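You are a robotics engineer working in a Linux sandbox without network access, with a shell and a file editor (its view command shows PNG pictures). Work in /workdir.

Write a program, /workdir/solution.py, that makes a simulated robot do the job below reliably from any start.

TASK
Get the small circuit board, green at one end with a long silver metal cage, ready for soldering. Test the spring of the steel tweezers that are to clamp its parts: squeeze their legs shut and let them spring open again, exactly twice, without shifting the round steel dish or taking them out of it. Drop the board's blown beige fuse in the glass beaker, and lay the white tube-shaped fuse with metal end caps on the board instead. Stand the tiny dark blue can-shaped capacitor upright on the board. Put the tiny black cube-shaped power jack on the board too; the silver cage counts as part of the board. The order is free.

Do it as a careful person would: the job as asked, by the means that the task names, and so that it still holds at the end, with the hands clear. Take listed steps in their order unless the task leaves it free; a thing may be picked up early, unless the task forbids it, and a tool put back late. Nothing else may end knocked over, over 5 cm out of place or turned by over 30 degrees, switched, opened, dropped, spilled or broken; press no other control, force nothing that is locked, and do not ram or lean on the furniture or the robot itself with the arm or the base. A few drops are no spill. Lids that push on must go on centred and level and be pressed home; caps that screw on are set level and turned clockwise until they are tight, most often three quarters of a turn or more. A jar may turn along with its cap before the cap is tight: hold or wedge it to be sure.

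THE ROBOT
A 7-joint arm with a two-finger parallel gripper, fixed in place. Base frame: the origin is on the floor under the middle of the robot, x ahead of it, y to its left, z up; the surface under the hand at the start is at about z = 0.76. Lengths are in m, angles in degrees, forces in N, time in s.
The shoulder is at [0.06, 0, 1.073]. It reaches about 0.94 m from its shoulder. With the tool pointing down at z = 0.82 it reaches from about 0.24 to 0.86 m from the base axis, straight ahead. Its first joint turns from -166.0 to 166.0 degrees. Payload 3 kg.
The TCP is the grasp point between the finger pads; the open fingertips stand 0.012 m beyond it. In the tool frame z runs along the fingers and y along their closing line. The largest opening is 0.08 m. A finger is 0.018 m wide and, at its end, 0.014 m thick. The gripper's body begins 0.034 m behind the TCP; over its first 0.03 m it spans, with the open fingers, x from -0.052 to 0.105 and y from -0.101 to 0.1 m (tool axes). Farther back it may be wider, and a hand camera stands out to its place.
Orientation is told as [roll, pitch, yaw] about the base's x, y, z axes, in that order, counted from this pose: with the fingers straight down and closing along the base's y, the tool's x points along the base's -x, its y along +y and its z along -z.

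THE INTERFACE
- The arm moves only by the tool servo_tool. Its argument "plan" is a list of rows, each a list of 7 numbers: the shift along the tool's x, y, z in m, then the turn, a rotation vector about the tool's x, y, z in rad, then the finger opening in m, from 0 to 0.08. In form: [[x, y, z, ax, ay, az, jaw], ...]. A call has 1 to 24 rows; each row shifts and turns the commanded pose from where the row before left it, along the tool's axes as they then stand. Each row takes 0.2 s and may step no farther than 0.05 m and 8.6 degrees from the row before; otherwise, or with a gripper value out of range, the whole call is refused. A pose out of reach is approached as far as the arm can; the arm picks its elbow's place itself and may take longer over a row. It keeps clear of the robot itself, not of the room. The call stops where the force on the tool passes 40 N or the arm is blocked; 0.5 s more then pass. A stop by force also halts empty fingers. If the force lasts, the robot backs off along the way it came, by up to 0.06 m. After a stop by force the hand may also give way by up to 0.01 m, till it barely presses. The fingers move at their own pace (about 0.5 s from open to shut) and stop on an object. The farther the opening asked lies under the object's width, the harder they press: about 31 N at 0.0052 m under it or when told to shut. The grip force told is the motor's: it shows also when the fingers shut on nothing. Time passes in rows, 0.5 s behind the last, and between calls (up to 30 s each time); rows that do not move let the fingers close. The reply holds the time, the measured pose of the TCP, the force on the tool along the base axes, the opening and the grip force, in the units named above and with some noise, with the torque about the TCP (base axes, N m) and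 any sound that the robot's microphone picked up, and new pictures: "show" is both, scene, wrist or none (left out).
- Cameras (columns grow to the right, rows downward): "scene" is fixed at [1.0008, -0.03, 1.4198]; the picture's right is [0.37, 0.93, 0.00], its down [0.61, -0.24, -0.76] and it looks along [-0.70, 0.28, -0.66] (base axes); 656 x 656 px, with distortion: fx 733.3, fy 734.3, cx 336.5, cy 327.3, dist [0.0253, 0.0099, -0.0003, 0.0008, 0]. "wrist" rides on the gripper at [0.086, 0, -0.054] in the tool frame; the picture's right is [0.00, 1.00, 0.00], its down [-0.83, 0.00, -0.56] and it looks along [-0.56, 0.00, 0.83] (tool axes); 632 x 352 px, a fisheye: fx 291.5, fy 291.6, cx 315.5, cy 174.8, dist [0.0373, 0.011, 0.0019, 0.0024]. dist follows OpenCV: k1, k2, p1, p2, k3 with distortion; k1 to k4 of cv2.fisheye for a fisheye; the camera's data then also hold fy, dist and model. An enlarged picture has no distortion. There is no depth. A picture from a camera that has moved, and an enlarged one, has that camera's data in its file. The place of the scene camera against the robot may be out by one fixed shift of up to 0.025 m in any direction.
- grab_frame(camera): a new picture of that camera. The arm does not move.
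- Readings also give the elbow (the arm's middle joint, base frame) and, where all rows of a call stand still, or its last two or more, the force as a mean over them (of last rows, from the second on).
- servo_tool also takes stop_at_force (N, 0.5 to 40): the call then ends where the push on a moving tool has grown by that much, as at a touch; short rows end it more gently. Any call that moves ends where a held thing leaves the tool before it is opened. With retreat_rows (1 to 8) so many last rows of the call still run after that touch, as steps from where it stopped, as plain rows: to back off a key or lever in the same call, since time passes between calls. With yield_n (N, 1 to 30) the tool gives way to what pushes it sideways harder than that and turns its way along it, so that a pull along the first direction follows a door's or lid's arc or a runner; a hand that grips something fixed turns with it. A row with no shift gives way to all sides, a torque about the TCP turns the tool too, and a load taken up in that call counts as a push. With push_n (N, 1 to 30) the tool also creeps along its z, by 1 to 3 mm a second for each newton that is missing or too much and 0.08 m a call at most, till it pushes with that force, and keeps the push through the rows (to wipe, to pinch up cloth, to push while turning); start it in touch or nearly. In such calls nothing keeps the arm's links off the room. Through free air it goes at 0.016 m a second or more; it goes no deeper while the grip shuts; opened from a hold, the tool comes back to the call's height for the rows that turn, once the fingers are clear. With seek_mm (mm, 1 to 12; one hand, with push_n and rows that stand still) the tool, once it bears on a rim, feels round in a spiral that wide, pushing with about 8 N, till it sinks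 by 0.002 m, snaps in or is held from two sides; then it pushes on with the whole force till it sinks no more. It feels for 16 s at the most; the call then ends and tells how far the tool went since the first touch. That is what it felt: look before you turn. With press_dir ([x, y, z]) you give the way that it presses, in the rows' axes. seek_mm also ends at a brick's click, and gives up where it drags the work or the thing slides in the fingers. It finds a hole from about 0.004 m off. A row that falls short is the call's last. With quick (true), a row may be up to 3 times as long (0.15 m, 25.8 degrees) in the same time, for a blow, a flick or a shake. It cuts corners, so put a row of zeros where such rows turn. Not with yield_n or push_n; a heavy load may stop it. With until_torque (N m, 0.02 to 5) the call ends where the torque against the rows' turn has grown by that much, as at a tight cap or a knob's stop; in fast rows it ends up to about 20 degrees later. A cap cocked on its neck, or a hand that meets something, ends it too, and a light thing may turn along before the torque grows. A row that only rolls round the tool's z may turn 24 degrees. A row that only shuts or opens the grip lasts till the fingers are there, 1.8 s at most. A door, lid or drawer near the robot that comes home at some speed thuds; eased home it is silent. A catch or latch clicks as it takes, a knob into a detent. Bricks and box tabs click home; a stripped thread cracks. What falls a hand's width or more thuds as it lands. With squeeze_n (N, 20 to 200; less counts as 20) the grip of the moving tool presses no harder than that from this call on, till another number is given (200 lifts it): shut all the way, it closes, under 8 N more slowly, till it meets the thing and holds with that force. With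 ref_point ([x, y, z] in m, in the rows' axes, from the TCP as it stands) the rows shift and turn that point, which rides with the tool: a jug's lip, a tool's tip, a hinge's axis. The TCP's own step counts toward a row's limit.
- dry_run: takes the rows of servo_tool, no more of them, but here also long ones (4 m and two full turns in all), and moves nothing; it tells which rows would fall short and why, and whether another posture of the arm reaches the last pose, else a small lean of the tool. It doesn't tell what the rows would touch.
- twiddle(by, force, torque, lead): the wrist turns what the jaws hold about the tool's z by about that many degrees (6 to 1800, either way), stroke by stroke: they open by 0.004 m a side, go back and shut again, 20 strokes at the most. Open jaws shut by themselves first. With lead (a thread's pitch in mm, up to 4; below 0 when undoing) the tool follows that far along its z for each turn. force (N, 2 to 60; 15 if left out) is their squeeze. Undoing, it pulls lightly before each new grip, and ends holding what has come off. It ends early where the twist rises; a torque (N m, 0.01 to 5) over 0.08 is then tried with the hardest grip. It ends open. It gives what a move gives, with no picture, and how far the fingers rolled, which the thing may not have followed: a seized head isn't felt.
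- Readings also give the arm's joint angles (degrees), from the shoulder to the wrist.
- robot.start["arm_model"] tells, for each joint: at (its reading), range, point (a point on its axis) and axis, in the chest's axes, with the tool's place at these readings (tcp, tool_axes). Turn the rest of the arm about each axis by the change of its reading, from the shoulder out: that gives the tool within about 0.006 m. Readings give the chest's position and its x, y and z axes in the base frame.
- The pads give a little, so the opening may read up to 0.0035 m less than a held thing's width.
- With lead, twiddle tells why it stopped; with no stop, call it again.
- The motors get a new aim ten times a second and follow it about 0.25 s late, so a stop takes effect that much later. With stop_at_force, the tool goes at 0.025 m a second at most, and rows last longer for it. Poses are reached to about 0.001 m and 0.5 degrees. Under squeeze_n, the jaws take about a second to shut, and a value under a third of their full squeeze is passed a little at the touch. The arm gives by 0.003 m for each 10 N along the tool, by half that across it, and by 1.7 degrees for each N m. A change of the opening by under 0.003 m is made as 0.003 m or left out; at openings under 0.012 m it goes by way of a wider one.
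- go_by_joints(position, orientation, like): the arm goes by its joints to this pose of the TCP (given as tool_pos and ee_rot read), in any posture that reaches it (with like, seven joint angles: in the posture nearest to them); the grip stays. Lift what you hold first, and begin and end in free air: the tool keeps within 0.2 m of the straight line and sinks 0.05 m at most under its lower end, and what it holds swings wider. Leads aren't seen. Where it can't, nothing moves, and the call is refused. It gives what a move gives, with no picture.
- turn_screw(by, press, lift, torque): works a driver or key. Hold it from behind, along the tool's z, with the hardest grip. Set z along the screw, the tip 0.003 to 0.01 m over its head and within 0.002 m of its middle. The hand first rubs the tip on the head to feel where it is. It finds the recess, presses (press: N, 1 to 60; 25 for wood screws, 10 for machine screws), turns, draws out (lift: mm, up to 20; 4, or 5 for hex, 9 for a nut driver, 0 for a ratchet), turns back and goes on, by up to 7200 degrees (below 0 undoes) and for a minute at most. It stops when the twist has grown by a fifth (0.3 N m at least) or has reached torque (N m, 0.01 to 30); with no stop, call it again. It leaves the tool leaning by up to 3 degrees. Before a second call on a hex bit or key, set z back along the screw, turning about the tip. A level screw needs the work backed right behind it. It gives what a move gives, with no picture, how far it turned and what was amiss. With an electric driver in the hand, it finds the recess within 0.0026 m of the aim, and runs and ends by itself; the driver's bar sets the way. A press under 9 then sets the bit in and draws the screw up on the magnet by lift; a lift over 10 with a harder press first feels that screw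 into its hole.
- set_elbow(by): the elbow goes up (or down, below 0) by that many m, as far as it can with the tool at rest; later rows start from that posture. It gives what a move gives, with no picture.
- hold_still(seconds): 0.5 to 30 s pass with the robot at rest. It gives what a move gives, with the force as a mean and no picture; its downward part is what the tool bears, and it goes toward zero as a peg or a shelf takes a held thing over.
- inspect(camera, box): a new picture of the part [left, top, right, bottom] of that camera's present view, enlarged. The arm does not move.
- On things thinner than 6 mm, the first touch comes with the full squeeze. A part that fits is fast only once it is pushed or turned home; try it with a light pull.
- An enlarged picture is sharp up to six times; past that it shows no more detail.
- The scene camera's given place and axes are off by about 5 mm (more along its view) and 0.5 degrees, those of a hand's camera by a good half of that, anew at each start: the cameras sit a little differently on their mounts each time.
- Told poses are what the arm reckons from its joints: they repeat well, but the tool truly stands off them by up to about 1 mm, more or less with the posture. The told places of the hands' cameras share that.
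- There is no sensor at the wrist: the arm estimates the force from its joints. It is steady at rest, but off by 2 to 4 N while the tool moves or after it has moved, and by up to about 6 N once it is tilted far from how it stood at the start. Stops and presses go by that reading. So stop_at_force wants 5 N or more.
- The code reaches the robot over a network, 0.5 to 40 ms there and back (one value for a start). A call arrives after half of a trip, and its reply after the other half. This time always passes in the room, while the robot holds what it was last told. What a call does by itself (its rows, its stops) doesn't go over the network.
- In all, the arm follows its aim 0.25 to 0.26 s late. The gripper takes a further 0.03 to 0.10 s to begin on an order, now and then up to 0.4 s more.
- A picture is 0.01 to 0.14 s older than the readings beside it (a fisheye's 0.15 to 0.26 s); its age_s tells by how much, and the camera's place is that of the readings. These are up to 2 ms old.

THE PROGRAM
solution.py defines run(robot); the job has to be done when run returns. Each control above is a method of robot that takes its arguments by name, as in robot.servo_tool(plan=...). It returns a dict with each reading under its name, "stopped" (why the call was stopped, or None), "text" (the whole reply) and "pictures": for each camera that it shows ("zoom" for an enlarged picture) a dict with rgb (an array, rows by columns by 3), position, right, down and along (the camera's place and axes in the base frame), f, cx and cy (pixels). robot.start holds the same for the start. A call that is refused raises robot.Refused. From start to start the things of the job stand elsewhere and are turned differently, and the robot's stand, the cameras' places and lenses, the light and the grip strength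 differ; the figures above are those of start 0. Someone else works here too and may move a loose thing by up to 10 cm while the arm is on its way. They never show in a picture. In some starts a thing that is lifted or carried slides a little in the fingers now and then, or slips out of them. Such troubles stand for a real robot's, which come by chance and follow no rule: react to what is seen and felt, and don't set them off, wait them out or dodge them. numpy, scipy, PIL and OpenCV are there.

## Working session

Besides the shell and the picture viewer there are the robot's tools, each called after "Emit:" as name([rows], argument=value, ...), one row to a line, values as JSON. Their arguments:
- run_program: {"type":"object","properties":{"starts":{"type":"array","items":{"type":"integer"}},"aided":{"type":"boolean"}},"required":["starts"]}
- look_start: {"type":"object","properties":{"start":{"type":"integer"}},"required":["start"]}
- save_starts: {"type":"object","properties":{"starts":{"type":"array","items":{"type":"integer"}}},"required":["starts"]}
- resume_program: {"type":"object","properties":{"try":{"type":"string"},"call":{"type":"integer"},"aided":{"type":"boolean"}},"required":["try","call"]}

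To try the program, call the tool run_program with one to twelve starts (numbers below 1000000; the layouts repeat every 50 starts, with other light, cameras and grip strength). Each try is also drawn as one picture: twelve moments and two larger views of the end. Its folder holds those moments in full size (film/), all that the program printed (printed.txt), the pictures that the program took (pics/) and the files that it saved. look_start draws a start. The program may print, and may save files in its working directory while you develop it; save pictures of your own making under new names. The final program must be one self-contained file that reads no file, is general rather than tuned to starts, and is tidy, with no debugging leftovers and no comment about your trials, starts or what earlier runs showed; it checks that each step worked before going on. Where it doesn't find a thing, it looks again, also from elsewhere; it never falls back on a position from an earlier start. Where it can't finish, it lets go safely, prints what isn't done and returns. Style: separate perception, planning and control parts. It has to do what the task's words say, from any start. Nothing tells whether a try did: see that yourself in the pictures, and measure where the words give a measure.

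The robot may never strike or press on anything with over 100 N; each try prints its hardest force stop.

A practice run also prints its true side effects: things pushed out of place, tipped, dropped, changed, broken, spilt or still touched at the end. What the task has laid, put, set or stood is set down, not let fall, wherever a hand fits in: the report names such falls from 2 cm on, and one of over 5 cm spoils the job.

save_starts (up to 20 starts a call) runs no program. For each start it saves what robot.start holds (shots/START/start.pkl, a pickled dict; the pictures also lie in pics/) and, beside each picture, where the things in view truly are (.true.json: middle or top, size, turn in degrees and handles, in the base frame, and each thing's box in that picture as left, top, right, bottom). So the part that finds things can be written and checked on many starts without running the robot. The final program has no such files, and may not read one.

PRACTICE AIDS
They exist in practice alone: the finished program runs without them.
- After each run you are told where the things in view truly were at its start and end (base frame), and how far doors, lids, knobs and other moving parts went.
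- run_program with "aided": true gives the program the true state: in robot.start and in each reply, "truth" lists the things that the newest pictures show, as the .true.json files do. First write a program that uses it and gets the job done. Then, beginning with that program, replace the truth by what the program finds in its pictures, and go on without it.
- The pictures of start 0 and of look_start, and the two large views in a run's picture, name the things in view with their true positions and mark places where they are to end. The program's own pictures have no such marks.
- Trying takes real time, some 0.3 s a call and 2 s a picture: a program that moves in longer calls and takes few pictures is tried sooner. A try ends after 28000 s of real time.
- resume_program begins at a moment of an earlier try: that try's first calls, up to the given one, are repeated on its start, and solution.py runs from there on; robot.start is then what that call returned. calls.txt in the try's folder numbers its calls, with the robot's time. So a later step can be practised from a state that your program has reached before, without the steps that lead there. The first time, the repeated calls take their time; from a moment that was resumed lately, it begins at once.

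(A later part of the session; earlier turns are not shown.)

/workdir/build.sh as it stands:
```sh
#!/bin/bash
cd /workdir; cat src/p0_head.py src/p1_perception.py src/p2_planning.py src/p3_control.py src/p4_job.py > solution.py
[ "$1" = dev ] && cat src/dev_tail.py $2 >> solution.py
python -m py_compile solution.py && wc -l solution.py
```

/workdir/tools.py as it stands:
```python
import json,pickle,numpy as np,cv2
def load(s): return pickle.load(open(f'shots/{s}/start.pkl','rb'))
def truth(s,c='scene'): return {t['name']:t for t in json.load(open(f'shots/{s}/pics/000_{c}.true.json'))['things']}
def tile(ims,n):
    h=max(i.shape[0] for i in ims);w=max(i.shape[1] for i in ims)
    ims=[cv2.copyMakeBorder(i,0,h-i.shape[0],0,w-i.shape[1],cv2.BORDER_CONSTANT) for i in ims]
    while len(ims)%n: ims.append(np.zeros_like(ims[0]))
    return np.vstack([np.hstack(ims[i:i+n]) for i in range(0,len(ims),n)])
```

```bash
cd /workdir && cat src/p4_job.py
```

```text
# ----------------------------------------------------------------------------------------------
# The job: looking for things
# ----------------------------------------------------------------------------------------------

class Scout:
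    """Moves the camera about to find the things, and notes them on the bench."""

    STILL_ROWS = 4

    def __init__(self, arm, eye, bench, middle):
        self.arm, self.eye, self.bench, self.middle = arm, eye, bench, middle
        self.beige_from = None
        self.overviews = []

    def stand_at(self, pose):
        self.arm.go(*route(self.arm.pose, pose, min(pose.pos[2], SAFE_Z)), settle=self.STILL_ROWS)

    def survey(self, second_round=False):
        self.overviews = []
        for pose in survey_poses(self.middle, second_round):
            self.stand_at(pose)
            self.overviews.append(self.eye.overview())

    def learn_camera_and_light(self):
        """Measures the camera's mount, and the colour of the cage's grey, on the board."""
        board, views = self.find(THE_BOARD), []
        target = board.point(-0.02)
        for turn, height, slant in ((0, 0.34, 14), (-80, 0.24, 34), (0, 0.24, 16), (90, 0.30, 26), (170, 0.24, 14)):
            self.stand_at(look_pose(target, height, slant, turn, 0.69))
            views.append(self.eye.close_up(target, 0.06))
        self.stand_at(look_pose(target, 0.36, 8))
        self.arm.set_jaws(FINGERTIPS_OPENING)
        tips = Sighting(FINGERTIPS, self.arm.pos + TIP_LENGTH * self.arm.axes[:, 2], self.arm.pose.yaw)
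        mount = calibrate(board, views, tips, self.eye.close_up(tips.pos, 0.027))
        if mount is None:
            raise Setback("the views of the board do not agree")
        self.eye.mount = mount
        views = [view.remounted(mount) for view in views]
        self.beige_from = 0.06 + np.median([warmth(CAGE_GREY, follow(board, view), view) for view in views])

    def is_like(self, thing, sighting, view):
        """Whether a fit of the thing's shape can be this thing, by its place and colour."""
        if thing.grips and any(self.bench.covers(other, sighting.pos) for other in self.bench.seen
                               if other.grips and other.shape is not thing.shape):
            return False
        return thing.beige is None or thing.beige == (warmth(FUSE.plain, sighting, view) > self.beige_from)

    def recognise(self, thing, views, near, within):
        """The best sighting of the thing around a point that all the views bear out."""
        if thing is THE_TWEEZERS:
            levels = {DISH_FLOOR_Z}
        elif thing.grips:
            levels = {self.bench.support_z(near + within * heading(angle) * share)
                      for angle, share in product(range(0, 360, 30), (0, 0.5, 1))}
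        else:
            levels = {BENCH_Z}
        fits = [fit for view, level in product(views[:2], levels)
                for fit in locate(thing.shape, view, near, within, level)[:6]
                if (len(levels) == 1 or self.bench.support_z(fit.pos) == level) and self.is_like(thing, fit, view)]
        fits = distinct(sorted(fits, key=lambda fit: -fit.score), 0.003)[:4]
        return max((confirm(fit, views) for fit in fits), key=lambda fit: fit.score,
                   default=Sighting(thing.shape, near))

    def scan(self, thing, near, turn=0):
        """Looks closely at a place from four sides. Notes the thing and its neighbours if it is there."""
        close_ups, frames = [], []
        for pose in scan_poses(near, turn):
            self.stand_at(pose)
            close_ups.append(self.eye.close_up(near, 0.1))
            if len(close_ups) == 2 and self.recognise(thing, close_ups, near, 0.025).score < thing.sure - 0.12:
                return None
            frames.append(self.eye.frame())
        sighting = self.recognise(thing, close_ups, near, 0.025)
        if sighting.score < thing.sure:
            return None
        for close_up, frame in zip(close_ups, frames):
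            fit = follow(sighting, close_up)
            if gap_xy(fit.pos, sighting.pos) < 0.002:
                close_up.pos, frame.pos = (view.pos + sighting.pos - fit.pos for view in (close_up, frame))
        self.bench.note(thing, sighting, obstacles_around(sighting.pos, close_ups, frames))
        return sighting

    def hints(self, thing, views):
        """The places where the views may show the thing, the likeliest first."""
        fits = [fit for view in (view.remounted(self.eye.mount) for view in views)
                for fit in locate_anywhere(thing.shape, view)
                if 0.28 < np.hypot(*fit.pos[:2]) < 0.97 and self.is_like(thing, fit, view)]
        fits.sort(key=lambda fit: -fit.score * fit.calm)
        return [fit.pos for fit in distinct(fits, 0.02) if fit.score * fit.calm > 0.25]

    def look_around(self, point):
        views = []
        for height, slant in ((0.41, 14), (0.33, 26)):
            self.stand_at(look_pose(point, height, slant))
            views.append(self.eye.close_up(point, 0.16))
        return views

    def find(self, thing, near=None):
        """Looks at the given place, then around it, then all over the bench, then again from elsewhere."""
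        if near is None and thing in self.bench.seen:
            near = self.bench.seen[thing].pos
        self.bench.seen.pop(thing, None)
        for place, turn in self.places_to_look(thing, near):
            sighting = self.scan(thing, place, turn)
            if sighting:
                return sighting
        raise NotFound(f"the {thing.name} is nowhere to be seen")

    def places_to_look(self, thing, near):
        if near is None:
            hints = self.hints(thing, self.overviews)
            yield from ((place, 0) for place in hints[:3])
            near = hints[0] if hints else None
        else:
            yield near, 0
        if near is not None:
            yield from ((place, 0) for place in self.hints(thing, self.look_around(near))[:3])
        for second_round in (False, True):
            self.survey(second_round)
            for place in self.hints(thing, self.overviews)[:4]:
                yield place, 70 if second_round else 0

    def glance(self, thing):
        """The thing as the camera sees it from where the hand is, or None if it has gone."""
        before = self.bench.seen[thing]
        view = self.eye.close_up(before.point(-0.02 * (thing is THE_BOARD)), min(before.shape.radius + 0.025, 0.06))
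        now = follow(before, view)
        if now.score < 0.8 * thing.sure or abs(now.yaw - before.yaw) > 12:
            return None
        return now


def distinct(sightings, gap):
    kept = []
    for sighting in sightings:
        if all(gap_xy(sighting.pos, other.pos) > gap for other in kept):
            kept.append(sighting)
    return kept


class NotFound(Exception):
    """A thing was looked for everywhere, in vain."""


# ----------------------------------------------------------------------------------------------
# The job: its steps
# ----------------------------------------------------------------------------------------------

class Job:
    ATTEMPTS = 5

    def __init__(self, robot):
        self.robot = robot
        self.arm = Arm(robot)
        self.bench = Bench()
        scene = View(robot.start["pictures"]["scene"])
        self.scout = Scout(self.arm, Eye(robot, self.arm), self.bench, azimuth(scene.on_plane(scene.centre, BENCH_Z)))
        self.grasp = None
        self.squeezes = 0
        self.lost_at = {}

    def run(self):
        """Does the job. Gives what is left undone."""
        if not self.attempt(self.get_bearings):
            return ["nothing is done, for the board was not found"]
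        self.attempt(self.test_tweezers)
        parts = [OLD_FUSE, NEW_FUSE, THE_JACK, THE_CAPACITOR]
        undone = parts
        for _ in range(3):
            moved = [part for part in undone if self.attempt(self.move_part, part)]
            undone = [part for part in parts if not self.is_in_place(part)]
            if not moved or not undone:
                break
        self.attempt(self.withdraw)
        faults = [f"the {part.name} is not {'in the beaker' if part is OLD_FUSE else 'on the board'}" for part in undone]
        return faults + [f"the tweezers were squeezed {self.squeezes} times, not twice"] * (self.squeezes != 2)

    def attempt(self, step, *arguments):
        for _ in range(self.ATTEMPTS):
            try:
                step(*arguments)
                return True
            except (Setback, NotFound, self.robot.Refused) as trouble:
                print(f"Trouble in {step.__name__}: {trouble}")
                self.recover()
                if isinstance(trouble, NotFound):
                    break
        return False

    def recover(self):
        """Gets the hand free and empty. What it holds goes back to where it was picked up."""
        arm = self.arm
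        if self.grasp and self.still_holds():
            if arm.move(*route(arm.pose, self.grasp.backed_off(0), SAFE_Z)):
                arm.lower_onto(self.grasp.pose.shifted(up(-0.003)), 0.0015)
            arm.set_jaws(self.grasp.opening)
        self.grasp = None
        arm.move(arm.pose.raised_to(max(arm.pose.pos[2], SAFE_Z)))

    def withdraw(self):
        self.scout.stand_at(Pose(heading(azimuth(self.arm.pos)) * 0.42 + up(1.1), azimuth(self.arm.pos)))

    def get_bearings(self):
        self.arm.set_jaws(MAX_OPENING)
        self.scout.survey()
        self.scout.learn_camera_and_light()
        self.scout.find(THE_BOARD)

    def approach(self, thing, plan):
        """Brings the hand close over a thing, with two more looks at it. Gives the move to make there."""
        arm, scout, bench = self.arm, self.scout, self.bench
        doubted = None
        for _ in range(4):
            move = next((move for move in plan() if arm.can_reach(*self.way_to(move), move.pose)), None)
            if move is None:
                raise Setback(f"the hand has no free way to the {thing.name}")
            if not self.grasp:
                arm.set_jaws(move.opening)
            arm.go(*self.way_to(move), settle=scout.STILL_ROWS)
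            trusted = doubted is not None and gap_xy(doubted.pos, bench.seen[thing].pos) < 0.002
            for distance in (0.045, 0.0):
                now = scout.glance(thing) or (bench.seen[thing] if trusted else None)
                if now is None or gap_xy(now.pos, bench.seen[thing].pos) > 0.006:
                    break
                move, bench.seen[thing] = carried_along(move, bench.seen[thing], now), now
                arm.go(move.backed_off(distance), step=0.012, settle=scout.STILL_ROWS if distance else 0)
            else:
                return move
            print(f"The {thing.name} is not where it was; looking again.")
            doubted = bench.seen[thing]
            self.find(thing)
        raise Setback(f"the {thing.name} does not stay in sight")

    def way_to(self, move):
        if self.grasp:
            return carrying_route(self.arm.pose, move.backed_off(0.1), self.bench.obstacles())
        return route(self.arm.pose, move.backed_off(0.1), SAFE_Z)

    def find(self, thing):
        if thing is THE_TWEEZERS:
            dish = self.scout.find(THE_DISH)
            if not any(self.scout.scan(THE_TWEEZERS, dish.pos, turn) for turn in (0, 70, -70)):
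                raise Setback("the tweezers are not to be seen in the dish")
        elif thing is OLD_FUSE and thing not in self.bench.seen and thing not in self.lost_at:
            self.scout.find(thing, self.bench.seen[THE_BOARD].point(-0.02))
        else:
            self.scout.find(thing, self.lost_at.pop(thing, None))

    def test_tweezers(self):
        arm = self.arm
        self.find(THE_TWEEZERS)
        move = self.approach(THE_TWEEZERS, lambda: plan_squeezes(self.bench))
        self.settle_at(move.pose)
        while self.squeezes < 2:
            between = arm.set_jaws(0.0)
            shut = between < 0.003 and ("click" in arm.reading["text"] or between > 0.0008)
            self.squeezes += shut
            self.robot.hold_still(seconds=0.5)
            arm.set_jaws(move.opening)
            self.robot.hold_still(seconds=1.0)
            if not shut:
                raise Setback("the jaws did not shut the tweezers")
        arm.go(move.backed_off(0.1))

    def settle_at(self, pose):
        """Lowers the open fingers the last bit, and makes sure that they stand on nothing."""
        left = self.arm.lower_onto(pose, 0.003)
        if left > 0.0025:
            raise Setback("the fingers came down on something")
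        if self.arm.reading["stopped"]:
            self.arm.go(self.arm.pose.shifted(up(0.0008)))

    def still_holds(self):
        return self.arm.opening > 0.002

    def move_part(self, part):
        goal = THE_BEAKER if part is OLD_FUSE else THE_BOARD
        if goal not in self.bench.seen:
            self.find(goal)
        self.find(part)
        hang = self.pick_up(part)
        try:
            if goal is THE_BEAKER:
                self.drop_in_beaker(part)
            else:
                self.set_on_board(part, hang)
        except Setback:
            if self.grasp and not self.still_holds():
                self.lost_at[part] = at_height(self.arm.pos, BENCH_Z)
            raise

    def pick_up(self, part):
        """Gives how far the part's foot hangs under the TCP."""
        arm = self.arm
        move = self.approach(part, lambda: plan_grasps(part, self.bench))
        self.settle_at(move.pose)
        if not -0.004 < arm.set_jaws(0.0) - move.grip.width < 0.003:
            arm.set_jaws(move.opening)
            raise Setback(f"the jaws did not close on the {part.name}")
        hang = arm.pos[2] - self.bench.seen.pop(part).foot_z
        self.grasp, self.lost_at[part] = replace(move, pose=arm.pose), move.pose.pos
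        arm.go(move.backed_off(0.0), move.backed_off(0.05), step=0.015)
        if not self.still_holds():
            raise Setback(f"the {part.name} did not come up")
        return hang

    def let_go(self, part, move):
        if not self.still_holds():
            raise Setback(f"the {part.name} has slipped out")
        self.arm.set_jaws(move.opening)
        self.grasp, self.lost_at[part] = None, move.pose.pos
        self.arm.go(move.backed_off(0.0), move.backed_off(0.02), step=0.008)
        self.arm.go(move.backed_off(0.1))

    def drop_in_beaker(self, part):
        move = self.approach(THE_BEAKER, lambda: plan_drops(self.grasp, self.bench))
        self.settle_at(move.pose)
        self.let_go(part, move)

    def set_on_board(self, part, hang):
        grasp = self.grasp
        move = self.approach(THE_BOARD, lambda: plan_placings(part, grasp, hang, self.bench))
        self.arm.lower_onto(move.pose.shifted(up(-0.003)), 0.0015)
        if self.arm.reading["stopped"]:
            self.arm.go(self.arm.pose.shifted(up(0.0003)))
        self.let_go(part, move)
        pos = at_height(move.pose.pos, CAGE_Z + part.shape.height)
        self.bench.seen[part] = Sighting(part.shape, pos, move.pose.yaw + 90 - grasp.grip.angle)

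    def is_in_place(self, part):
        """Looks whether the part has ended where it belongs."""
        home = THE_BEAKER if part is OLD_FUSE else THE_BOARD
        if home not in self.bench.seen:
            return False
        middle, views = self.bench.seen[home].pos, []
        near = self.bench.seen[part].pos if part in self.bench.seen else middle
        try:
            for turn, slant in ((0, 8), (70, 10)):
                self.scout.stand_at(look_pose(near, 0.27, slant, turn))
                views.append(self.scout.eye.close_up(near, 0.05))
        except Setback:
            return False
        sighting = self.scout.recognise(part, views, near, 0.015)
        return sighting.score > 0.8 * part.sure and self.bench.covers(home, sighting.pos)


def run(robot):
    faults = Job(robot).run()
    print("Not done: " + "; ".join(faults) + "." if faults else "The board is ready for soldering.")
```

```bash
cd /workdir && ./build.sh dev && cat shortlog.sh && ls runs | tail -5
```

```text
1361 solution.py
grep -E "PICK|LOST|MOVED|^grip|stopped|touch" $1 | sed -E 's/\| t ([0-9.]+) (\[[^]]*\]) F \[[^]]*\]/t\1 \2/; s/stopped in (row [0-9]+): the force on the tool (changed|passed).*/\1 \2/' | cut -c1-150
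007_start15
007_start2
007_start3
007_start4
007_start5
```

Emit:
run_program(starts=[0,1])

```text
start 0: the program ran to its end; ended at 1303 s after 784 calls; force stops 0; side effects: none; picture: runs/008_start0/film.png
truly, at the start (base frame, m): tweezers leg middle [0.6, 0.17, 0.778], turned to -0.0 degrees (shut 0.0, open 5.0); beige ceramic fuse middle [0.387, 0.419, 0.769], turned -45.0 degrees; small glass beaker middle [0.291, 0.254, 0.788], turned -23.0 degrees; blue capacitor middle [0.61, 0.364, 0.77], turned -43.0 degrees; card slot board middle [0.401, 0.405, 0.763], turned -45.0 degrees; white ceramic fuse middle [0.721, 0.307, 0.763], turned 120.0 degrees; spare power jack middle [0.488, 0.079, 0.765], turned 89.0 degrees; grey penlight cell middle [0.493, 0.483, 0.767], turned 49.0 degrees; blue penlight cell middle [0.444, 0.533, 0.767], turned 35.0 degrees; coin cell middle [0.373, 0.547, 0.762], turned -45.0 degrees; spare processor chip middle [0.387, 0.596, 0.762], turned -39.0 degrees
truly, at the end (base frame, m): tweezers leg middle [0.597, 0.168, 0.778], turned to -0.0 degrees (shut 0.0, open 5.0); beige ceramic fuse middle [0.292, 0.256, 0.772], turned 37.0 degrees; small glass beaker middle [0.291, 0.254, 0.788], turned -23.0 degrees; blue capacitor middle [0.407, 0.402, 0.776], turned -6.0 degrees; card slot board middle [0.401, 0.408, 0.763], turned -44.0 degrees; white ceramic fuse middle [0.365, 0.402, 0.766], turned 70.0 degrees; spare power jack middle [0.36, 0.429, 0.771], turned 76.0 degrees; coin cell middle [0.373, 0.547, 0.762], turned -45.0 degrees; grey penlight cell middle [0.493, 0.483, 0.767], turned 49.0 degrees; blue penlight cell middle [0.444, 0.533, 0.767], turned 35.0 degrees
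truly, parts that move: tweezers leg turns from 0 (shut) to 5 (open) degrees: -0 at the start, -0 to 5.3 on the way, -0 at the end; multimeter dial turns from 0 (shut) to 144 (open) degrees: 0 at the start, 0 to 0 on the way, 0 at the end; brush slider slides from 0 (shut) to 19 (open) mm: 0 at the start, 0 to 0 on the way, 0 at the end; supply volts knob turns from 0 (shut) to 270 (open) degrees: 0 at the start, 0 to 0 on the way, 0 at the end; supply power switch turns from 0 (shut) to 40 (open) degrees: -0 at the start, -0 to -0 on the way, -0 at the end; supply current limit knob turns from 0 (shut) to 270 (open) degrees: 0 at the start, 0 to 0 on the way, 0 at the end; solder station heat knob turns from 0 (shut) to 180 (open) degrees: 0 at the start, 0 to 0 on the way, 0 at the end; top left parts cabinet drawer slides from 0 (shut) to 125 (open) mm: 0 at the start, 0 to 0 on the way, 0 at the end
Trouble in move_part: the fingers came down on something
Trouble in move_part: the fingers came down on something
Trouble in move_part: the fingers came down on something
Trouble in move_part: the fingers came down on something
Trouble in move_part: the fingers came down on something
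Trouble in move_part: the fingers came down on something
Trouble in move_part: the fingers came down on something
Trouble in move_part: the fingers came down on something
Trouble in move_part: the fingers came down on something
Trouble in move_part: the fingers came down on something
Trouble in move_part: the fingers came down on something
Trouble in move_part: the fingers came down on something
Trouble in move_part: the fingers came down on something
Trouble in move_part: the fingers came down on something
Trouble in move_part: the fingers came down on something
The board is not where it was; looking again.
Trouble in move_part: the fingers came down on something
Trouble in move_part: the fingers came down on something
Trouble in move_part: the fingers came down on something
Trouble in move_part: the fingers came down on something
Trouble in move_part: the fingers came down on something
Not done: the white fuse is not on the board.

start 1: the program ran to its end; ended at 711 s after 403 calls; force stops 0; side effects: none; picture: runs/008_start1/film.png
truly, at the start (base frame, m): tweezers leg middle [0.66, 0.11, 0.778], turned to -0.0 degrees (shut 0.0, open 5.0); beige ceramic fuse middle [0.447, 0.359, 0.769], turned -45.0 degrees; small glass beaker middle [0.192, 0.346, 0.788], turned -58.0 degrees; blue capacitor middle [0.657, 0.303, 0.77], turned 101.0 degrees; card slot board middle [0.461, 0.345, 0.763], turned -45.0 degrees; white ceramic fuse middle [0.479, 0.418, 0.763], turned -166.0 degrees; spare power jack middle [0.608, 0.249, 0.765], turned 105.0 degrees
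truly, at the end (base frame, m): tweezers leg middle [0.657, 0.107, 0.778], turned to -0.0 degrees (shut 0.0, open 5.0); beige ceramic fuse middle [0.2, 0.343, 0.772], turned -111.0 degrees; small glass beaker middle [0.192, 0.346, 0.788], turned -58.0 degrees; blue capacitor middle [0.457, 0.339, 0.776], turned 102.0 degrees; card slot board middle [0.461, 0.345, 0.763], turned -45.0 degrees; white ceramic fuse middle [0.445, 0.36, 0.769], turned -60.0 degrees; spare power jack middle [0.427, 0.38, 0.771], turned -16.0 degrees; coin cell middle [0.433, 0.486, 0.762], turned -45.0 degrees; blue penlight cell middle [0.504, 0.472, 0.767], turned 35.0 degrees; grey penlight cell middle [0.553, 0.423, 0.767], turned 49.0 degrees
truly, parts that move: tweezers leg turns from 0 (shut) to 5 (open) degrees: -0 at the start, -0 to 5.3 on the way, -0 at the end; solder station heat knob turns from 0 (shut) to 180 (open) degrees: 0 at the start, 0 to 0 on the way, 0 at the end; supply volts knob turns from 0 (shut) to 270 (open) degrees: 0 at the start, 0 to 0 on the way, 0 at the end; supply current limit knob turns from 0 (shut) to 270 (open) degrees: 0 at the start, 0 to 0 on the way, 0 at the end; supply power switch turns from 0 (shut) to 40 (open) degrees: -0 at the start, -0 to -0 on the way, -0 at the end; multimeter dial turns from 0 (shut) to 144 (open) degrees: 0 at the start, 0 to 0 on the way, 0 at the end
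Trouble in move_part: the jaws did not close on the beige fuse
The beige fuse is not where it was; looking again.
The beaker is not where it was; looking again.
The power jack is not where it was; looking again.
The power jack is not where it was; looking again.
The power jack is not where it was; looking again.
The board is not where it was; looking again.
The board is not where it was; looking again.
The board is ready for soldering.
```

```bash
cd /workdir && cut -c1-230 runs/008_start1/log.txt
```

```text
1 set_jaws 0.0800 -> 0.0799
19 hints board [., ., .] -> [[0.4615 0.3443 0.766 ], [0.4224 0.3709 0.766 ], [ 0.3469 -0.0495  0.766 ]]
25 recognise board [., .] [0.4615 0.3443 0.766 ] 0.0250 -> S([0.4594 0.3463 0.766 ] yaw 314.5 sc 0.68)
32 recognise board [., ., .] [0.4615 0.3443 0.766 ] 0.0250 -> S([0.4592 0.3463 0.766 ] yaw 314.6 sc 0.69)
32 scan board [0.4615 0.3443 0.766 ] 0 -> S([0.4592 0.3463 0.766 ] yaw 314.6 sc 0.69)
45 set_jaws 0.0300 -> 0.0299
46 calibrate S([0.4592 0.3463 0.766 ] yaw 314.6 sc 0.69) [., ., .] S([0.4728 0.3819 1.0562] yaw 39.0 sc 0.00) . -> [-0.0065  0.0048  0.0021  0.0148  0.018   0.0106]
51 recognise board [., .] [0.4592 0.3463 0.766 ] 0.0250 -> S([0.4586 0.3468 0.766 ] yaw 314.3 sc 0.86)
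58 recognise board [., ., .] [0.4592 0.3463 0.766 ] 0.0250 -> S([0.4584 0.3467 0.766 ] yaw 314.3 sc 0.89)
58 scan board [0.4592 0.3463 0.766 ] 0 -> S([0.4584 0.3467 0.766 ] yaw 314.3 sc 0.89)
58 hints dish [., ., .] -> [[0.6729 0.1081 0.802 ]]
63 recognise dish [., .] [0.6729 0.1081 0.802 ] 0.0250 -> S([0.6725 0.1051 0.802 ] yaw -0.0 sc 0.67)
70 recognise dish [., ., .] [0.6729 0.1081 0.802 ] 0.0250 -> S([0.6723 0.105  0.802 ] yaw -0.0 sc 0.69)
70 scan dish [0.6729 0.1081 0.802 ] 0 -> S([0.6723 0.105  0.802 ] yaw -0.0 sc 0.69)
75 recognise tweezers [., .] [0.6723 0.105  0.802 ] 0.0250 -> S([0.6727 0.1058 0.781 ] yaw 314.4 sc 0.77)
82 recognise tweezers [., ., .] [0.6723 0.105  0.802 ] 0.0250 -> S([0.6726 0.1064 0.781 ] yaw 314.4 sc 0.77)
82 scan tweezers [0.6723 0.105  0.802 ] 0 -> S([0.6726 0.1064 0.781 ] yaw 314.4 sc 0.77)
82 plan_squeezes . -> [M([0.6726 0.1064 0.7885] yaw -46 lean 0 open 0.0300 cost 0.27 ), M([0.6726 0.1064 0.7885] yaw 134 lean 0 open 0.0300 cost 0.63 ), M([0.6726 0.1064 0.7895] yaw -46 lean 10 open 0.0300 cost 1.27 )]
84 set_jaws 0.0300 -> 0.0299
86 glance tweezers -> S([0.6679 0.1067 0.781 ] yaw 315.0 sc 0.85)
88 glance tweezers -> S([0.669  0.1035 0.781 ] yaw 314.8 sc 0.88)
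89 approach tweezers . -> M([0.669  0.1035 0.7885] yaw -45 lean 0 open 0.0300 cost 0.27 )
90 lower_onto P([0.669  0.1035 0.7885] -45 0) 0.0030 -> 0.0013
91 servo_tool !! None [0.6685, 0.1023, 0.7908] 0.0017 ['heard: click']
91 set_jaws 0.0000 -> 0.0017
93 set_jaws 0.0300 -> 0.0296
95 servo_tool !! None [0.6685, 0.1023, 0.7908] 0.0017 ['heard: click']
95 set_jaws 0.0000 -> 0.0017
97 set_jaws 0.0300 -> 0.0296
99 hints beaker [., ., .] -> [[0.1904 0.3471 0.815 ]]
105 recognise beaker [., .] [0.1904 0.3471 0.815 ] 0.0250 -> S([0.1918 0.3469 0.815 ] yaw 0.0 sc 0.73)
112 recognise beaker [., ., .] [0.1904 0.3471 0.815 ] 0.0250 -> S([0.1917 0.3468 0.815 ] yaw 0.0 sc 0.77)
112 scan beaker [0.1904 0.3471 0.815 ] 0 -> S([0.1917 0.3468 0.815 ] yaw 0.0 sc 0.77)
117 recognise beige fuse [., .] [0.4444 0.361  0.766 ] 0.0250 -> S([0.4458 0.3602 0.7692] yaw 135.0 sc 0.74)
124 recognise beige fuse [., ., .] [0.4444 0.361  0.766 ] 0.0250 -> S([0.4455 0.3604 0.7692] yaw 133.5 sc 0.74)
124 scan beige fuse [0.4444 0.361  0.766 ] 0 -> S([0.4455 0.3604 0.7692] yaw 133.5 sc 0.74)
124 plan_grasps beige fuse . -> [M([0.4455 0.3604 0.779 ] yaw 119 lean 0 open 0.0265 cost 1.26 90), M([0.4455 0.3604 0.78  ] yaw 124 lean 10 open 0.0245 cost 1.36 90), M([0.4455 0.3604 0.779 ] yaw -61 lean 0 open 0.0265 cost 1.36 
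126 set_jaws 0.0265 -> 0.0269
128 glance beige fuse -> S([0.4477 0.3617 0.7692] yaw 134.7 sc 0.58)
130 glance beige fuse -> S([0.448  0.3636 0.7692] yaw 134.6 sc 0.51)
131 approach beige fuse . -> M([0.448  0.3636 0.779 ] yaw 120 lean 0 open 0.0265 cost 1.26 90)
132 lower_onto P([0.448  0.3636 0.779 ] 120 0) 0.0030 -> 0.0021
133 set_jaws 0.0000 -> 0.0000
134 set_jaws 0.0265 -> 0.0258
134 pick_up RAISED Setback('the jaws did not close on the beige fuse')
135 recover -> None
140 recognise beige fuse [., .] [0.448  0.3636 0.7692] 0.0250 -> S([0.448  0.3615 0.7692] yaw 118.8 sc 0.75)
147 recognise beige fuse [., ., .] [0.448  0.3636 0.7692] 0.0250 -> S([0.4479 0.3616 0.7692] yaw 118.9 sc 0.76)
147 scan beige fuse [0.448  0.3636 0.7692] 0 -> S([0.4479 0.3616 0.7692] yaw 118.9 sc 0.76)
147 plan_grasps beige fuse . -> [M([0.4479 0.3616 0.779 ] yaw 119 lean 0 open 0.0204 cost 0.40 90), M([0.4479 0.3616 0.779 ] yaw -61 lean 0 open 0.0204 cost 0.50 90), M([0.4479 0.3616 0.779 ] yaw 114 lean 0 open 0.0225 cost 0.58 9
149 set_jaws 0.0204 -> 0.0201
151 glance beige fuse -> None
156 recognise beige fuse [., .] [0.4479 0.3616 0.7692] 0.0250 -> S([0.4478 0.3615 0.7692] yaw 118.1 sc 0.72)
163 recognise beige fuse [., ., .] [0.4479 0.3616 0.7692] 0.0250 -> S([0.4477 0.3615 0.7692] yaw 117.5 sc 0.72)
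163 scan beige fuse [0.4479 0.3616 0.7692] 0 -> S([0.4477 0.3615 0.7692] yaw 117.5 sc 0.72)
163 plan_grasps beige fuse . -> [M([0.4477 0.3615 0.779 ] yaw 117 lean 0 open 0.0204 cost 0.39 90), M([0.4477 0.3615 0.779 ] yaw -63 lean 0 open 0.0204 cost 0.51 90), M([0.4477 0.3615 0.779 ] yaw 112 lean 0 open 0.0225 cost 0.57 9
165 set_jaws 0.0204 -> 0.0201
167 glance beige fuse -> S([0.4505 0.3631 0.7692] yaw 119.1 sc 0.62)
169 glance beige fuse -> S([0.4504 0.3646 0.7692] yaw 117.6 sc 0.54)
170 approach beige fuse . -> M([0.4504 0.3646 0.779 ] yaw 118 lean 0 open 0.0204 cost 0.39 90)
171 lower_onto P([0.4504 0.3646 0.779 ] 118 0) 0.0030 -> 0.0018
172 set_jaws 0.0000 -> 0.0048
173 pick_up beige fuse -> 0.0148
173 plan_drops M([0.4504 0.3646 0.779 ] yaw 118 lean 0 open 0.0204 cost 0.39 90) . -> [M([0.1917 0.3468 0.832 ] yaw 60 lean 0 open 0.0163 cost 0.01 ), M([0.1917 0.3468 0.832 ] yaw 75 lean 0 open 0.0163 cost 0.07 ), M([0.1917 0.346
176 glance beaker -> None
181 recognise beaker [., .] [0.1917 0.3468 0.815 ] 0.0250 -> S([0.192 0.347 0.815] yaw -0.0 sc 0.72)
188 recognise beaker [., ., .] [0.1917 0.3468 0.815 ] 0.0250 -> S([0.1919 0.3467 0.815 ] yaw -0.0 sc 0.77)
188 scan beaker [0.1917 0.3468 0.815 ] 0 -> S([0.1919 0.3467 0.815 ] yaw -0.0 sc 0.77)
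188 plan_drops M([0.4504 0.3646 0.779 ] yaw 118 lean 0 open 0.0204 cost 0.39 90) . -> [M([0.1919 0.3467 0.832 ] yaw 60 lean 0 open 0.0163 cost 0.01 ), M([0.1919 0.3467 0.832 ] yaw 75 lean 0 open 0.0163 cost 0.07 ), M([0.1919 0.346
191 glance beaker -> None
193 glance beaker -> None
194 approach beaker . -> M([0.1919 0.3467 0.832 ] yaw 60 lean 0 open 0.0163 cost 0.01 )
195 lower_onto P([0.1919 0.3467 0.832 ] 60 0) 0.0030 -> 0.0021
196 set_jaws 0.0163 -> 0.0160
198 let_go beige fuse M([0.1919 0.3467 0.832 ] yaw 60 lean 0 open 0.0163 cost 0.01 ) -> None
198 hints white fuse [., ., .] -> [[0.4754 0.4206 0.7632], [0.4907 0.4673 0.7632], [0.556  0.4343 0.7632]]
203 recognise white fuse [., .] [0.4754 0.4206 0.7632] 0.0250 -> S([0.4772 0.4191 0.7632] yaw 13.1 sc 0.80)
210 recognise white fuse [., ., .] [0.4754 0.4206 0.7632] 0.0250 -> S([0.4771 0.4191 0.7632] yaw 13.2 sc 0.85)
210 scan white fuse [0.4754 0.4206 0.7632] 0 -> S([0.4771 0.4191 0.7632] yaw 13.2 sc 0.85)
210 plan_grasps white fuse . -> [M([0.4771 0.4191 0.7747] yaw 8 lean 20 open 0.0225 cost 2.39 90), M([0.4771 0.4191 0.7747] yaw 13 lean 20 open 0.0204 cost 2.40 90), M([0.4771 0.4191 0.774 ] yaw 13 lean 10 open 0.0204 cost 2.69 90
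212 set_jaws 0.0225 -> 0.0228
214 glance white fuse -> S([0.4816 0.4155 0.7632] yaw 14.1 sc 0.65)
216 glance white fuse -> S([0.4837 0.4148 0.7632] yaw 14.3 sc 0.55)
217 approach white fuse . -> M([0.4837 0.4148 0.7747] yaw 9 lean 20 open 0.0225 cost 2.39 90)
218 lower_onto P([0.4837 0.4148 0.7747] 9 20) 0.0030 -> 0.0023
219 set_jaws 0.0000 -> 0.0048
220 pick_up white fuse -> 0.0170
220 plan_placings white fuse M([0.4837 0.4148 0.7747] yaw 9 lean 20 open 0.0225 cost 2.39 90) 0.0170 . -> [M([0.4409 0.3603 0.783 ] yaw 119 lean 20 open 0.0163 cost 0.57 ), M([0.4409 0.3603 0.783 ] yaw -16 lean 20 open 0.0163 cost
223 glance board -> S([0.4607 0.3492 0.766 ] yaw 314.8 sc 0.60)
225 glance board -> S([0.46   0.3514 0.766 ] yaw 315.2 sc 0.53)
226 approach board . -> M([0.4423 0.3648 0.783 ] yaw 120 lean 20 open 0.0163 cost 0.57 )
227 lower_onto P([0.4423 0.3648 0.78  ] 120 20) 0.0015 -> 0.0027
228 set_jaws 0.0163 -> 0.0160
230 let_go white fuse M([0.4423 0.3648 0.783 ] yaw 120 lean 20 open 0.0163 cost 0.57 ) -> None
230 hints power jack [., ., .] -> [[0.6064 0.2539 0.771 ], [0.6928 0.2699 0.771 ], [ 0.8316 -0.0268  0.771 ]]
236 recognise power jack [., .] [0.6064 0.2539 0.771 ] 0.0250 -> S([0.607  0.2505 0.771 ] yaw 104.8 sc 0.92)
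243 recognise power jack [., ., .] [0.6064 0.2539 0.771 ] 0.0250 -> S([0.607  0.2506 0.771 ] yaw 104.8 sc 0.96)
243 scan power jack [0.6064 0.2539 0.771 ] 0 -> S([0.607  0.2506 0.771 ] yaw 104.8 sc 0.96)
243 plan_grasps power jack . -> [M([0.607  0.2506 0.775 ] yaw -75 lean 0 open 0.0282 cost 0.69 90), M([0.607  0.2506 0.775 ] yaw -70 lean 0 open 0.0290 cost 0.87 90), M([0.607  0.2506 0.775 ] yaw -80 lean 0 open 0.0290 cost 0.92 9
245 set_jaws 0.0282 -> 0.0279
247 glance power jack -> S([0.6066 0.2457 0.771 ] yaw 104.8 sc 0.74)
249 glance power jack -> None
255 recognise power jack [., .] [0.6066 0.2457 0.771 ] 0.0250 -> S([0.6072 0.2504 0.771 ] yaw 105.0 sc 0.90)
262 recognise power jack [., ., .] [0.6066 0.2457 0.771 ] 0.0250 -> S([0.6071 0.2506 0.771 ] yaw 104.7 sc 0.96)
262 scan power jack [0.6066 0.2457 0.771 ] 0 -> S([0.6071 0.2506 0.771 ] yaw 104.7 sc 0.96)
262 plan_grasps power jack . -> [M([0.6071 0.2506 0.775 ] yaw -75 lean 0 open 0.0282 cost 0.69 90), M([0.6071 0.2506 0.775 ] yaw -70 lean 0 open 0.0290 cost 0.87 90), M([0.6071 0.2506 0.775 ] yaw -80 lean 0 open 0.0290 cost 0.92 9
264 set_jaws 0.0282 -> 0.0279
266 glance power jack -> S([0.6063 0.2458 0.771 ] yaw 104.0 sc 0.77)
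268 glance power jack -> None
274 recognise power jack [., .] [0.6063 0.2458 0.771 ] 0.0250 -> S([0.6073 0.2505 0.771 ] yaw 104.9 sc 0.91)
281 recognise power jack [., ., .] [0.6063 0.2458 0.771 ] 0.0250 -> S([0.6072 0.2507 0.771 ] yaw 104.8 sc 0.95)
281 scan power jack [0.6063 0.2458 0.771 ] 0 -> S([0.6072 0.2507 0.771 ] yaw 104.8 sc 0.95)
281 plan_grasps power jack . -> [M([0.6072 0.2507 0.775 ] yaw -75 lean 0 open 0.0282 cost 0.69 90), M([0.6072 0.2507 0.775 ] yaw -70 lean 0 open 0.0290 cost 0.87 90), M([0.6072 0.2507 0.775 ] yaw -80 lean 0 open 0.0290 cost 0.92 9
283 set_jaws 0.0282 -> 0.0279
285 glance power jack -> S([0.6065 0.2455 0.771 ] yaw 103.7 sc 0.74)
287 glance power jack -> None
293 recognise power jack [., .] [0.6065 0.2455 0.771 ] 0.0250 -> S([0.6075 0.2503 0.771 ] yaw 105.0 sc 0.92)
300 recognise power jack [., ., .] [0.6065 0.2455 0.771 ] 0.0250 -> S([0.6073 0.2505 0.771 ] yaw 104.8 sc 0.96)
300 scan power jack [0.6065 0.2455 0.771 ] 0 -> S([0.6073 0.2505 0.771 ] yaw 104.8 sc 0.96)
300 plan_grasps power jack . -> [M([0.6073 0.2505 0.775 ] yaw -75 lean 0 open 0.0282 cost 0.69 90), M([0.6073 0.2505 0.775 ] yaw -70 lean 0 open 0.0290 cost 0.87 90), M([0.6073 0.2505 0.775 ] yaw -80 lean 0 open 0.0290 cost 0.92 9
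302 set_jaws 0.0282 -> 0.0279
304 glance power jack -> S([0.6064 0.2457 0.771 ] yaw 104.0 sc 0.74)
306 glance power jack -> S([0.6053 0.2442 0.771 ] yaw 103.9 sc 0.56)
307 approach power jack . -> M([0.6053 0.2442 0.775 ] yaw -76 lean 0 open 0.0282 cost 0.69 90)
308 lower_onto P([0.6053 0.2442 0.775 ] -76 0) 0.0030 -> 0.0004
309 set_jaws 0.0000 -> 0.0133
310 pick_up power jack -> 0.0154
310 plan_placings power jack M([0.6053 0.2442 0.775 ] yaw -76 lean 0 open 0.0282 cost 0.69 90) 0.0154 . -> [M([0.4224 0.3846 0.7814] yaw -30 lean 0 open 0.0240 cost 0.82 ), M([0.4224 0.3846 0.7814] yaw 165 lean 0 open 0.0240 cost 
313 glance board -> S([0.461  0.3421 0.766 ] yaw 314.7 sc 0.84)
318 recognise board [., .] [0.46   0.3514 0.766 ] 0.0250 -> S([0.4591 0.3468 0.766 ] yaw 314.3 sc 0.88)
325 recognise board [., ., .] [0.46   0.3514 0.766 ] 0.0250 -> S([0.459  0.3467 0.766 ] yaw 314.4 sc 0.90)
325 scan board [0.46   0.3514 0.766 ] 0 -> S([0.459  0.3467 0.766 ] yaw 314.4 sc 0.90)
325 plan_placings power jack M([0.6053 0.2442 0.775 ] yaw -76 lean 0 open 0.0282 cost 0.69 90) 0.0154 . -> [M([0.4218 0.3804 0.7814] yaw 164 lean 0 open 0.0240 cost 0.95 ), M([0.4218 0.3804 0.7814] yaw -31 lean 0 open 0.0240 cost 
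329 glance board -> S([0.459  0.3475 0.766 ] yaw 314.5 sc 0.60)
331 glance board -> S([0.4577 0.349  0.766 ] yaw 314.4 sc 0.52)
332 approach board . -> M([0.4205 0.3826 0.7814] yaw 164 lean 0 open 0.0240 cost 0.95 )
333 servo_tool !! stopped in row 8: the force on the tool changed by as much as was asked; the commanded pose now lies on the row's line, as far along as the tool got [0.4215, 0.3817, 0.7809] 0.0133 []
333 lower_onto P([0.4205 0.3826 0.7784] 164 0) 0.0015 -> 0.0025
335 set_jaws 0.0240 -> 0.0241
337 let_go power jack M([0.4205 0.3826 0.7814] yaw 164 lean 0 open 0.0240 cost 0.95 ) -> None
337 hints capacitor [., ., .] -> [[0.6533 0.3042 0.776 ], [0.4212 0.3933 0.776 ]]
343 recognise capacitor [., .] [0.6533 0.3042 0.776 ] 0.0250 -> S([0.6561 0.3047 0.776 ] yaw 0.0 sc 0.87)
350 recognise capacitor [., ., .] [0.6533 0.3042 0.776 ] 0.0250 -> S([0.656  0.3048 0.776 ] yaw 0.0 sc 0.92)
350 scan capacitor [0.6533 0.3042 0.776 ] 0 -> S([0.656  0.3048 0.776 ] yaw 0.0 sc 0.92)
350 plan_grasps capacitor . -> [M([0.656  0.3048 0.778 ] yaw -45 lean 0 open 0.0240 cost 0.35 0), M([0.656  0.3048 0.778 ] yaw -40 lean 0 open 0.0240 cost 0.37 0), M([0.656  0.3048 0.778 ] yaw -50 lean 0 open 0.0240 cost 0.37 0)]
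352 set_jaws 0.0240 -> 0.0241
354 glance capacitor -> S([0.657  0.2997 0.776 ] yaw 0.0 sc 0.86)
356 glance capacitor -> S([0.6572 0.2975 0.776 ] yaw 0.0 sc 0.79)
357 approach capacitor . -> M([0.6572 0.2975 0.778 ] yaw -45 lean 0 open 0.0240 cost 0.35 0)
358 lower_onto P([0.6572 0.2975 0.778 ] -45 0) 0.0030 -> 0.0010
359 set_jaws 0.0000 -> 0.0092
360 pick_up capacitor -> 0.0187
360 plan_placings capacitor M([0.6572 0.2975 0.778 ] yaw -45 lean 0 open 0.0240 cost 0.35 0) 0.0187 . -> [M([0.459  0.3433 0.7847] yaw -46 lean 0 open 0.0200 cost 0.41 ), M([0.459  0.3433 0.7847] yaw 134 lean 0 open 0.0200 cost 0.
363 glance board -> S([0.4598 0.3432 0.766 ] yaw 315.0 sc 0.46)
368 recognise board [., .] [0.4577 0.349  0.766 ] 0.0250 -> S([0.4591 0.3468 0.766 ] yaw 314.3 sc 0.81)
375 recognise board [., ., .] [0.4577 0.349  0.766 ] 0.0250 -> S([0.459  0.3467 0.766 ] yaw 314.4 sc 0.84)
375 scan board [0.4577 0.349  0.766 ] 0 -> S([0.459  0.3467 0.766 ] yaw 314.4 sc 0.84)
375 plan_placings capacitor M([0.6572 0.2975 0.778 ] yaw -45 lean 0 open 0.0240 cost 0.35 0) 0.0187 . -> [M([0.4603 0.341  0.7847] yaw -46 lean 0 open 0.0200 cost 0.41 ), M([0.4603 0.341  0.7847] yaw 134 lean 0 open 0.0200 cost 0.
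378 glance board -> S([0.4602 0.3427 0.766 ] yaw 315.0 sc 0.55)
380 glance board -> S([0.459  0.3423 0.766 ] yaw 315.0 sc 0.56)
381 approach board . -> M([0.4604 0.3366 0.7847] yaw -45 lean 0 open 0.0200 cost 0.41 )
382 lower_onto P([0.4604 0.3366 0.7817] -45 0) 0.0015 -> 0.0023
383 set_jaws 0.0200 -> 0.0201
385 let_go capacitor M([0.4604 0.3366 0.7847] yaw -45 lean 0 open 0.0200 cost 0.41 ) -> None
390 recognise beige fuse [., .] [0.1919 0.3467 0.815 ] 0.0150 -> S([0.2005 0.3431 0.7722] yaw 69.6 sc 0.78)
390 is_in_place beige fuse -> True
394 recognise white fuse [., .] [0.4423 0.3648 0.7692] 0.0150 -> S([0.4443 0.3597 0.7692] yaw 119.7 sc 0.69)
394 is_in_place white fuse -> True
398 recognise power jack [., .] [0.4205 0.3826 0.777 ] 0.0150 -> S([0.4268 0.3795 0.777 ] yaw 164.2 sc 0.90)
398 is_in_place power jack -> True
402 recognise capacitor [., .] [0.4604 0.3366 0.782 ] 0.0150 -> S([0.4567 0.3392 0.782 ] yaw 0.0 sc 0.93)
402 is_in_place capacitor -> True
real 770 cpu 256 calls 403
```

View /workdir/runs/008_start1/film.png

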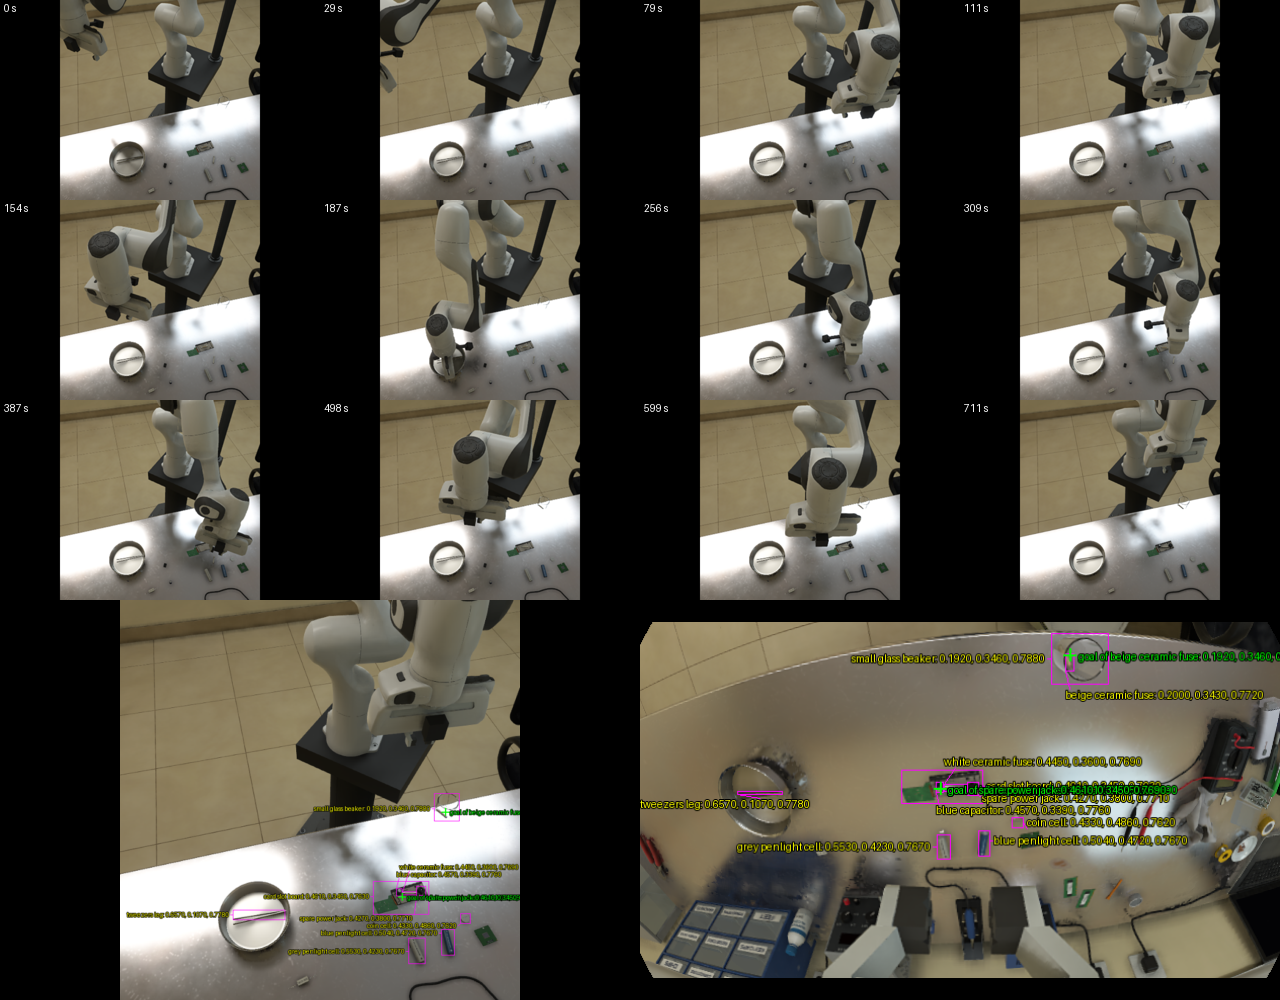

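```bash
cd /workdir && sed -n '1,6p;84,92p' runs/008_start1/calls.txt | cut -c1-300; ls runs/008_start1/pics | sed -n 1,70p | tr '\n' ' '; grep -E "calibrate|lower_onto" runs/008_start0/log.txt | cut -c1-250 | head -12; cat ds.py; cat t5.py | head -40
```

```text
1 0.7 s servo_tool
2 4.0 s servo_tool
3 4.0 s inspect
4 7.4 s servo_tool
5 7.4 s inspect
6 10.7 s servo_tool
84 177.1 s servo_tool
85 181.0 s servo_tool
86 181.0 s inspect
87 183.8 s servo_tool
88 183.8 s inspect
89 185.6 s servo_tool
90 186.7 s servo_tool
91 187.7 s servo_tool
92 188.7 s hold_still
000_scene.json 000_scene.png 000_wrist.json 000_wrist.png 003_zoom.json 003_zoom.png 006_zoom.json 006_zoom.png 008_zoom.json 008_zoom.png 011_zoom.json 011_zoom.png 013_zoom.json 013_zoom.png 016_zoom.json 016_zoom.png 018_zoom.json 018_zoom.png 021_zoom.json 021_zoom.png 023_zoom.json 023_zoom.png 027_zoom.json 027_zoom.png 028_wrist.json 028_wrist.png 030_zoom.json 030_zoom.png 031_wrist.json 031_wrist.png 034_zoom.json 034_zoom.png 035_wrist.json 035_wrist.png 037_zoom.json 037_zoom.png 038_wrist.json 038_wrist.png 041_zoom.json 041_zoom.png 043_zoom.json 043_zoom.png 046_zoom.json 046_zoom.png 048_zoom.json 048_zoom.png 051_zoom.json 051_zoom.png 056_zoom.json 056_zoom.png 059_zoom.json 059_zoom.png 060_wrist.json 060_wrist.png 062_zoom.json 062_zoom.png 063_wrist.json 063_wrist.png 065_zoom.json 065_zoom.png 066_wrist.json 066_wrist.png 069_zoom.json 069_zoom.png 070_wrist.json 070_wrist.png 073_zoom.json 073_zoom.png 074_wrist.json 074_wrist.png 45 calibrate S([0.4017 0.4034 0.766 ] yaw 315.0 sc 0.99) [., ., .] S([0.4125 0.4425 1.0563] yaw 47.1 sc 0.00) . -> [-0.0056 -0.0028  0.0041 -0.0029  0.0242  0.0145]
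89 lower_onto P([0.6063 0.1661 0.7885] -45 0) 0.0030 -> 0.0020
130 lower_onto P([0.3809 0.4175 0.7807] -19 20) 0.0030 -> 0.0025
151 lower_onto P([0.3805 0.4175 0.7807] -19 20) 0.0030 -> 0.0028
172 lower_onto P([0.3811 0.4172 0.7807] -19 20) 0.0030 -> 0.0025
193 lower_onto P([0.3807 0.4173 0.7807] -19 20) 0.0030 -> 0.0026
214 lower_onto P([0.3812 0.4169 0.7807] -19 20) 0.0030 -> 0.0029
235 lower_onto P([0.7196 0.302  0.773 ] 24 0) 0.0030 -> 0.0028
256 lower_onto P([0.7194 0.3019 0.773 ] 24 0) 0.0030 -> 0.0030
277 lower_onto P([0.7196 0.3021 0.773 ] 24 0) 0.0030 -> 0.0030
298 lower_onto P([0.7192 0.3022 0.773 ] 24 0) 0.0030 -> 0.0029
319 lower_onto P([0.7193 0.3021 0.773 ] 24 0) 0.0030 -> 0.0032
import pickle,cv2,numpy as np
exec(open('/workdir/src/p0_head.py').read())
exec(open('/workdir/src/p1_perception.py').read())
exec(open('/workdir/src/p2_planning.py').read())
from tools import tile
def data(s,run='007'):
    D=pickle.load(open(f'/workdir/runs/{run}_start{s}/data.pkl','rb'))
    for d in D:
        d['pic']['rgb']=cv2.imdecode(d['pic']['rgb'],1)
    return D
def show(name,im): cv2.imwrite(f'/workdir/v/{name}.png',im[...,::-1] if im.ndim==3 else im)
def ortho_dev(v,c,yaw,hx,hy,res):
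    xs=np.arange(-hx,hx+1e-9,res);ys=np.arange(hy,-hy-1e-9,-res)
    P=c+xs[None,:,None]*heading(yaw)+ys[:,None,None]*heading(yaw+90)
    uv=v.project(P).astype(np.float32)
    return cv2.remap(v.rgb,uv[...,0],uv[...,1],cv2.INTER_CUBIC)
def mounts(): return pickle.load(open('/workdir/mounts.pkl','rb'))
def draw(v,x,r=None,size=300):
    P,_=x.outline(v);uv=v.project(P);c=v.project(x.pos);r=r or int(max(30,1.7*x.shape.radius/v.pixel_size(x.pos)))
    k=size/(2*r);A=np.array([[k,0,size/2-k*c[0]],[0,k,size/2-k*c[1]]]);im=cv2.warpAffine(v.rgb,A,(size,size),flags=cv2.INTER_CUBIC)
    for p in uv: cv2.circle(im,tuple(np.round((A@[*p,1])*16).astype(int)),16,(255,0,0),-1,cv2.LINE_AA,4)
    cv2.putText(im,'%.2f'%x.score,(3,16),0,.55,(255,255,0),2)
    return im
from ds import *
M=mounts();ims=[]
for s in M:
    D=data(s);T=D[-1]['truth'];o=[]
    for i,d in enumerate(D):
        if d['tag'] in ('calib','scan card slot board'):
            v=View(d['pic'],M[s]);b=best_fit(BOARD,v,np.array(T['card slot board']['centre']))
            c=np.median(colours_along(line((-38,8),(0,9)),b,v),0);o.append(np.log(c[0]/c[2]))
            if i in(8,10):
                x=best_fit(FUSE,v,np.array(T['beige ceramic fuse']['centre']),.01,.766);ims.append(draw(v,x));print(((x.pos-b.point(-.02))*1e3).round(1),round(plainness(x,v),2),end=' ')
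    print(s,np.round(o,2))
show('a',tile(ims,6))
```

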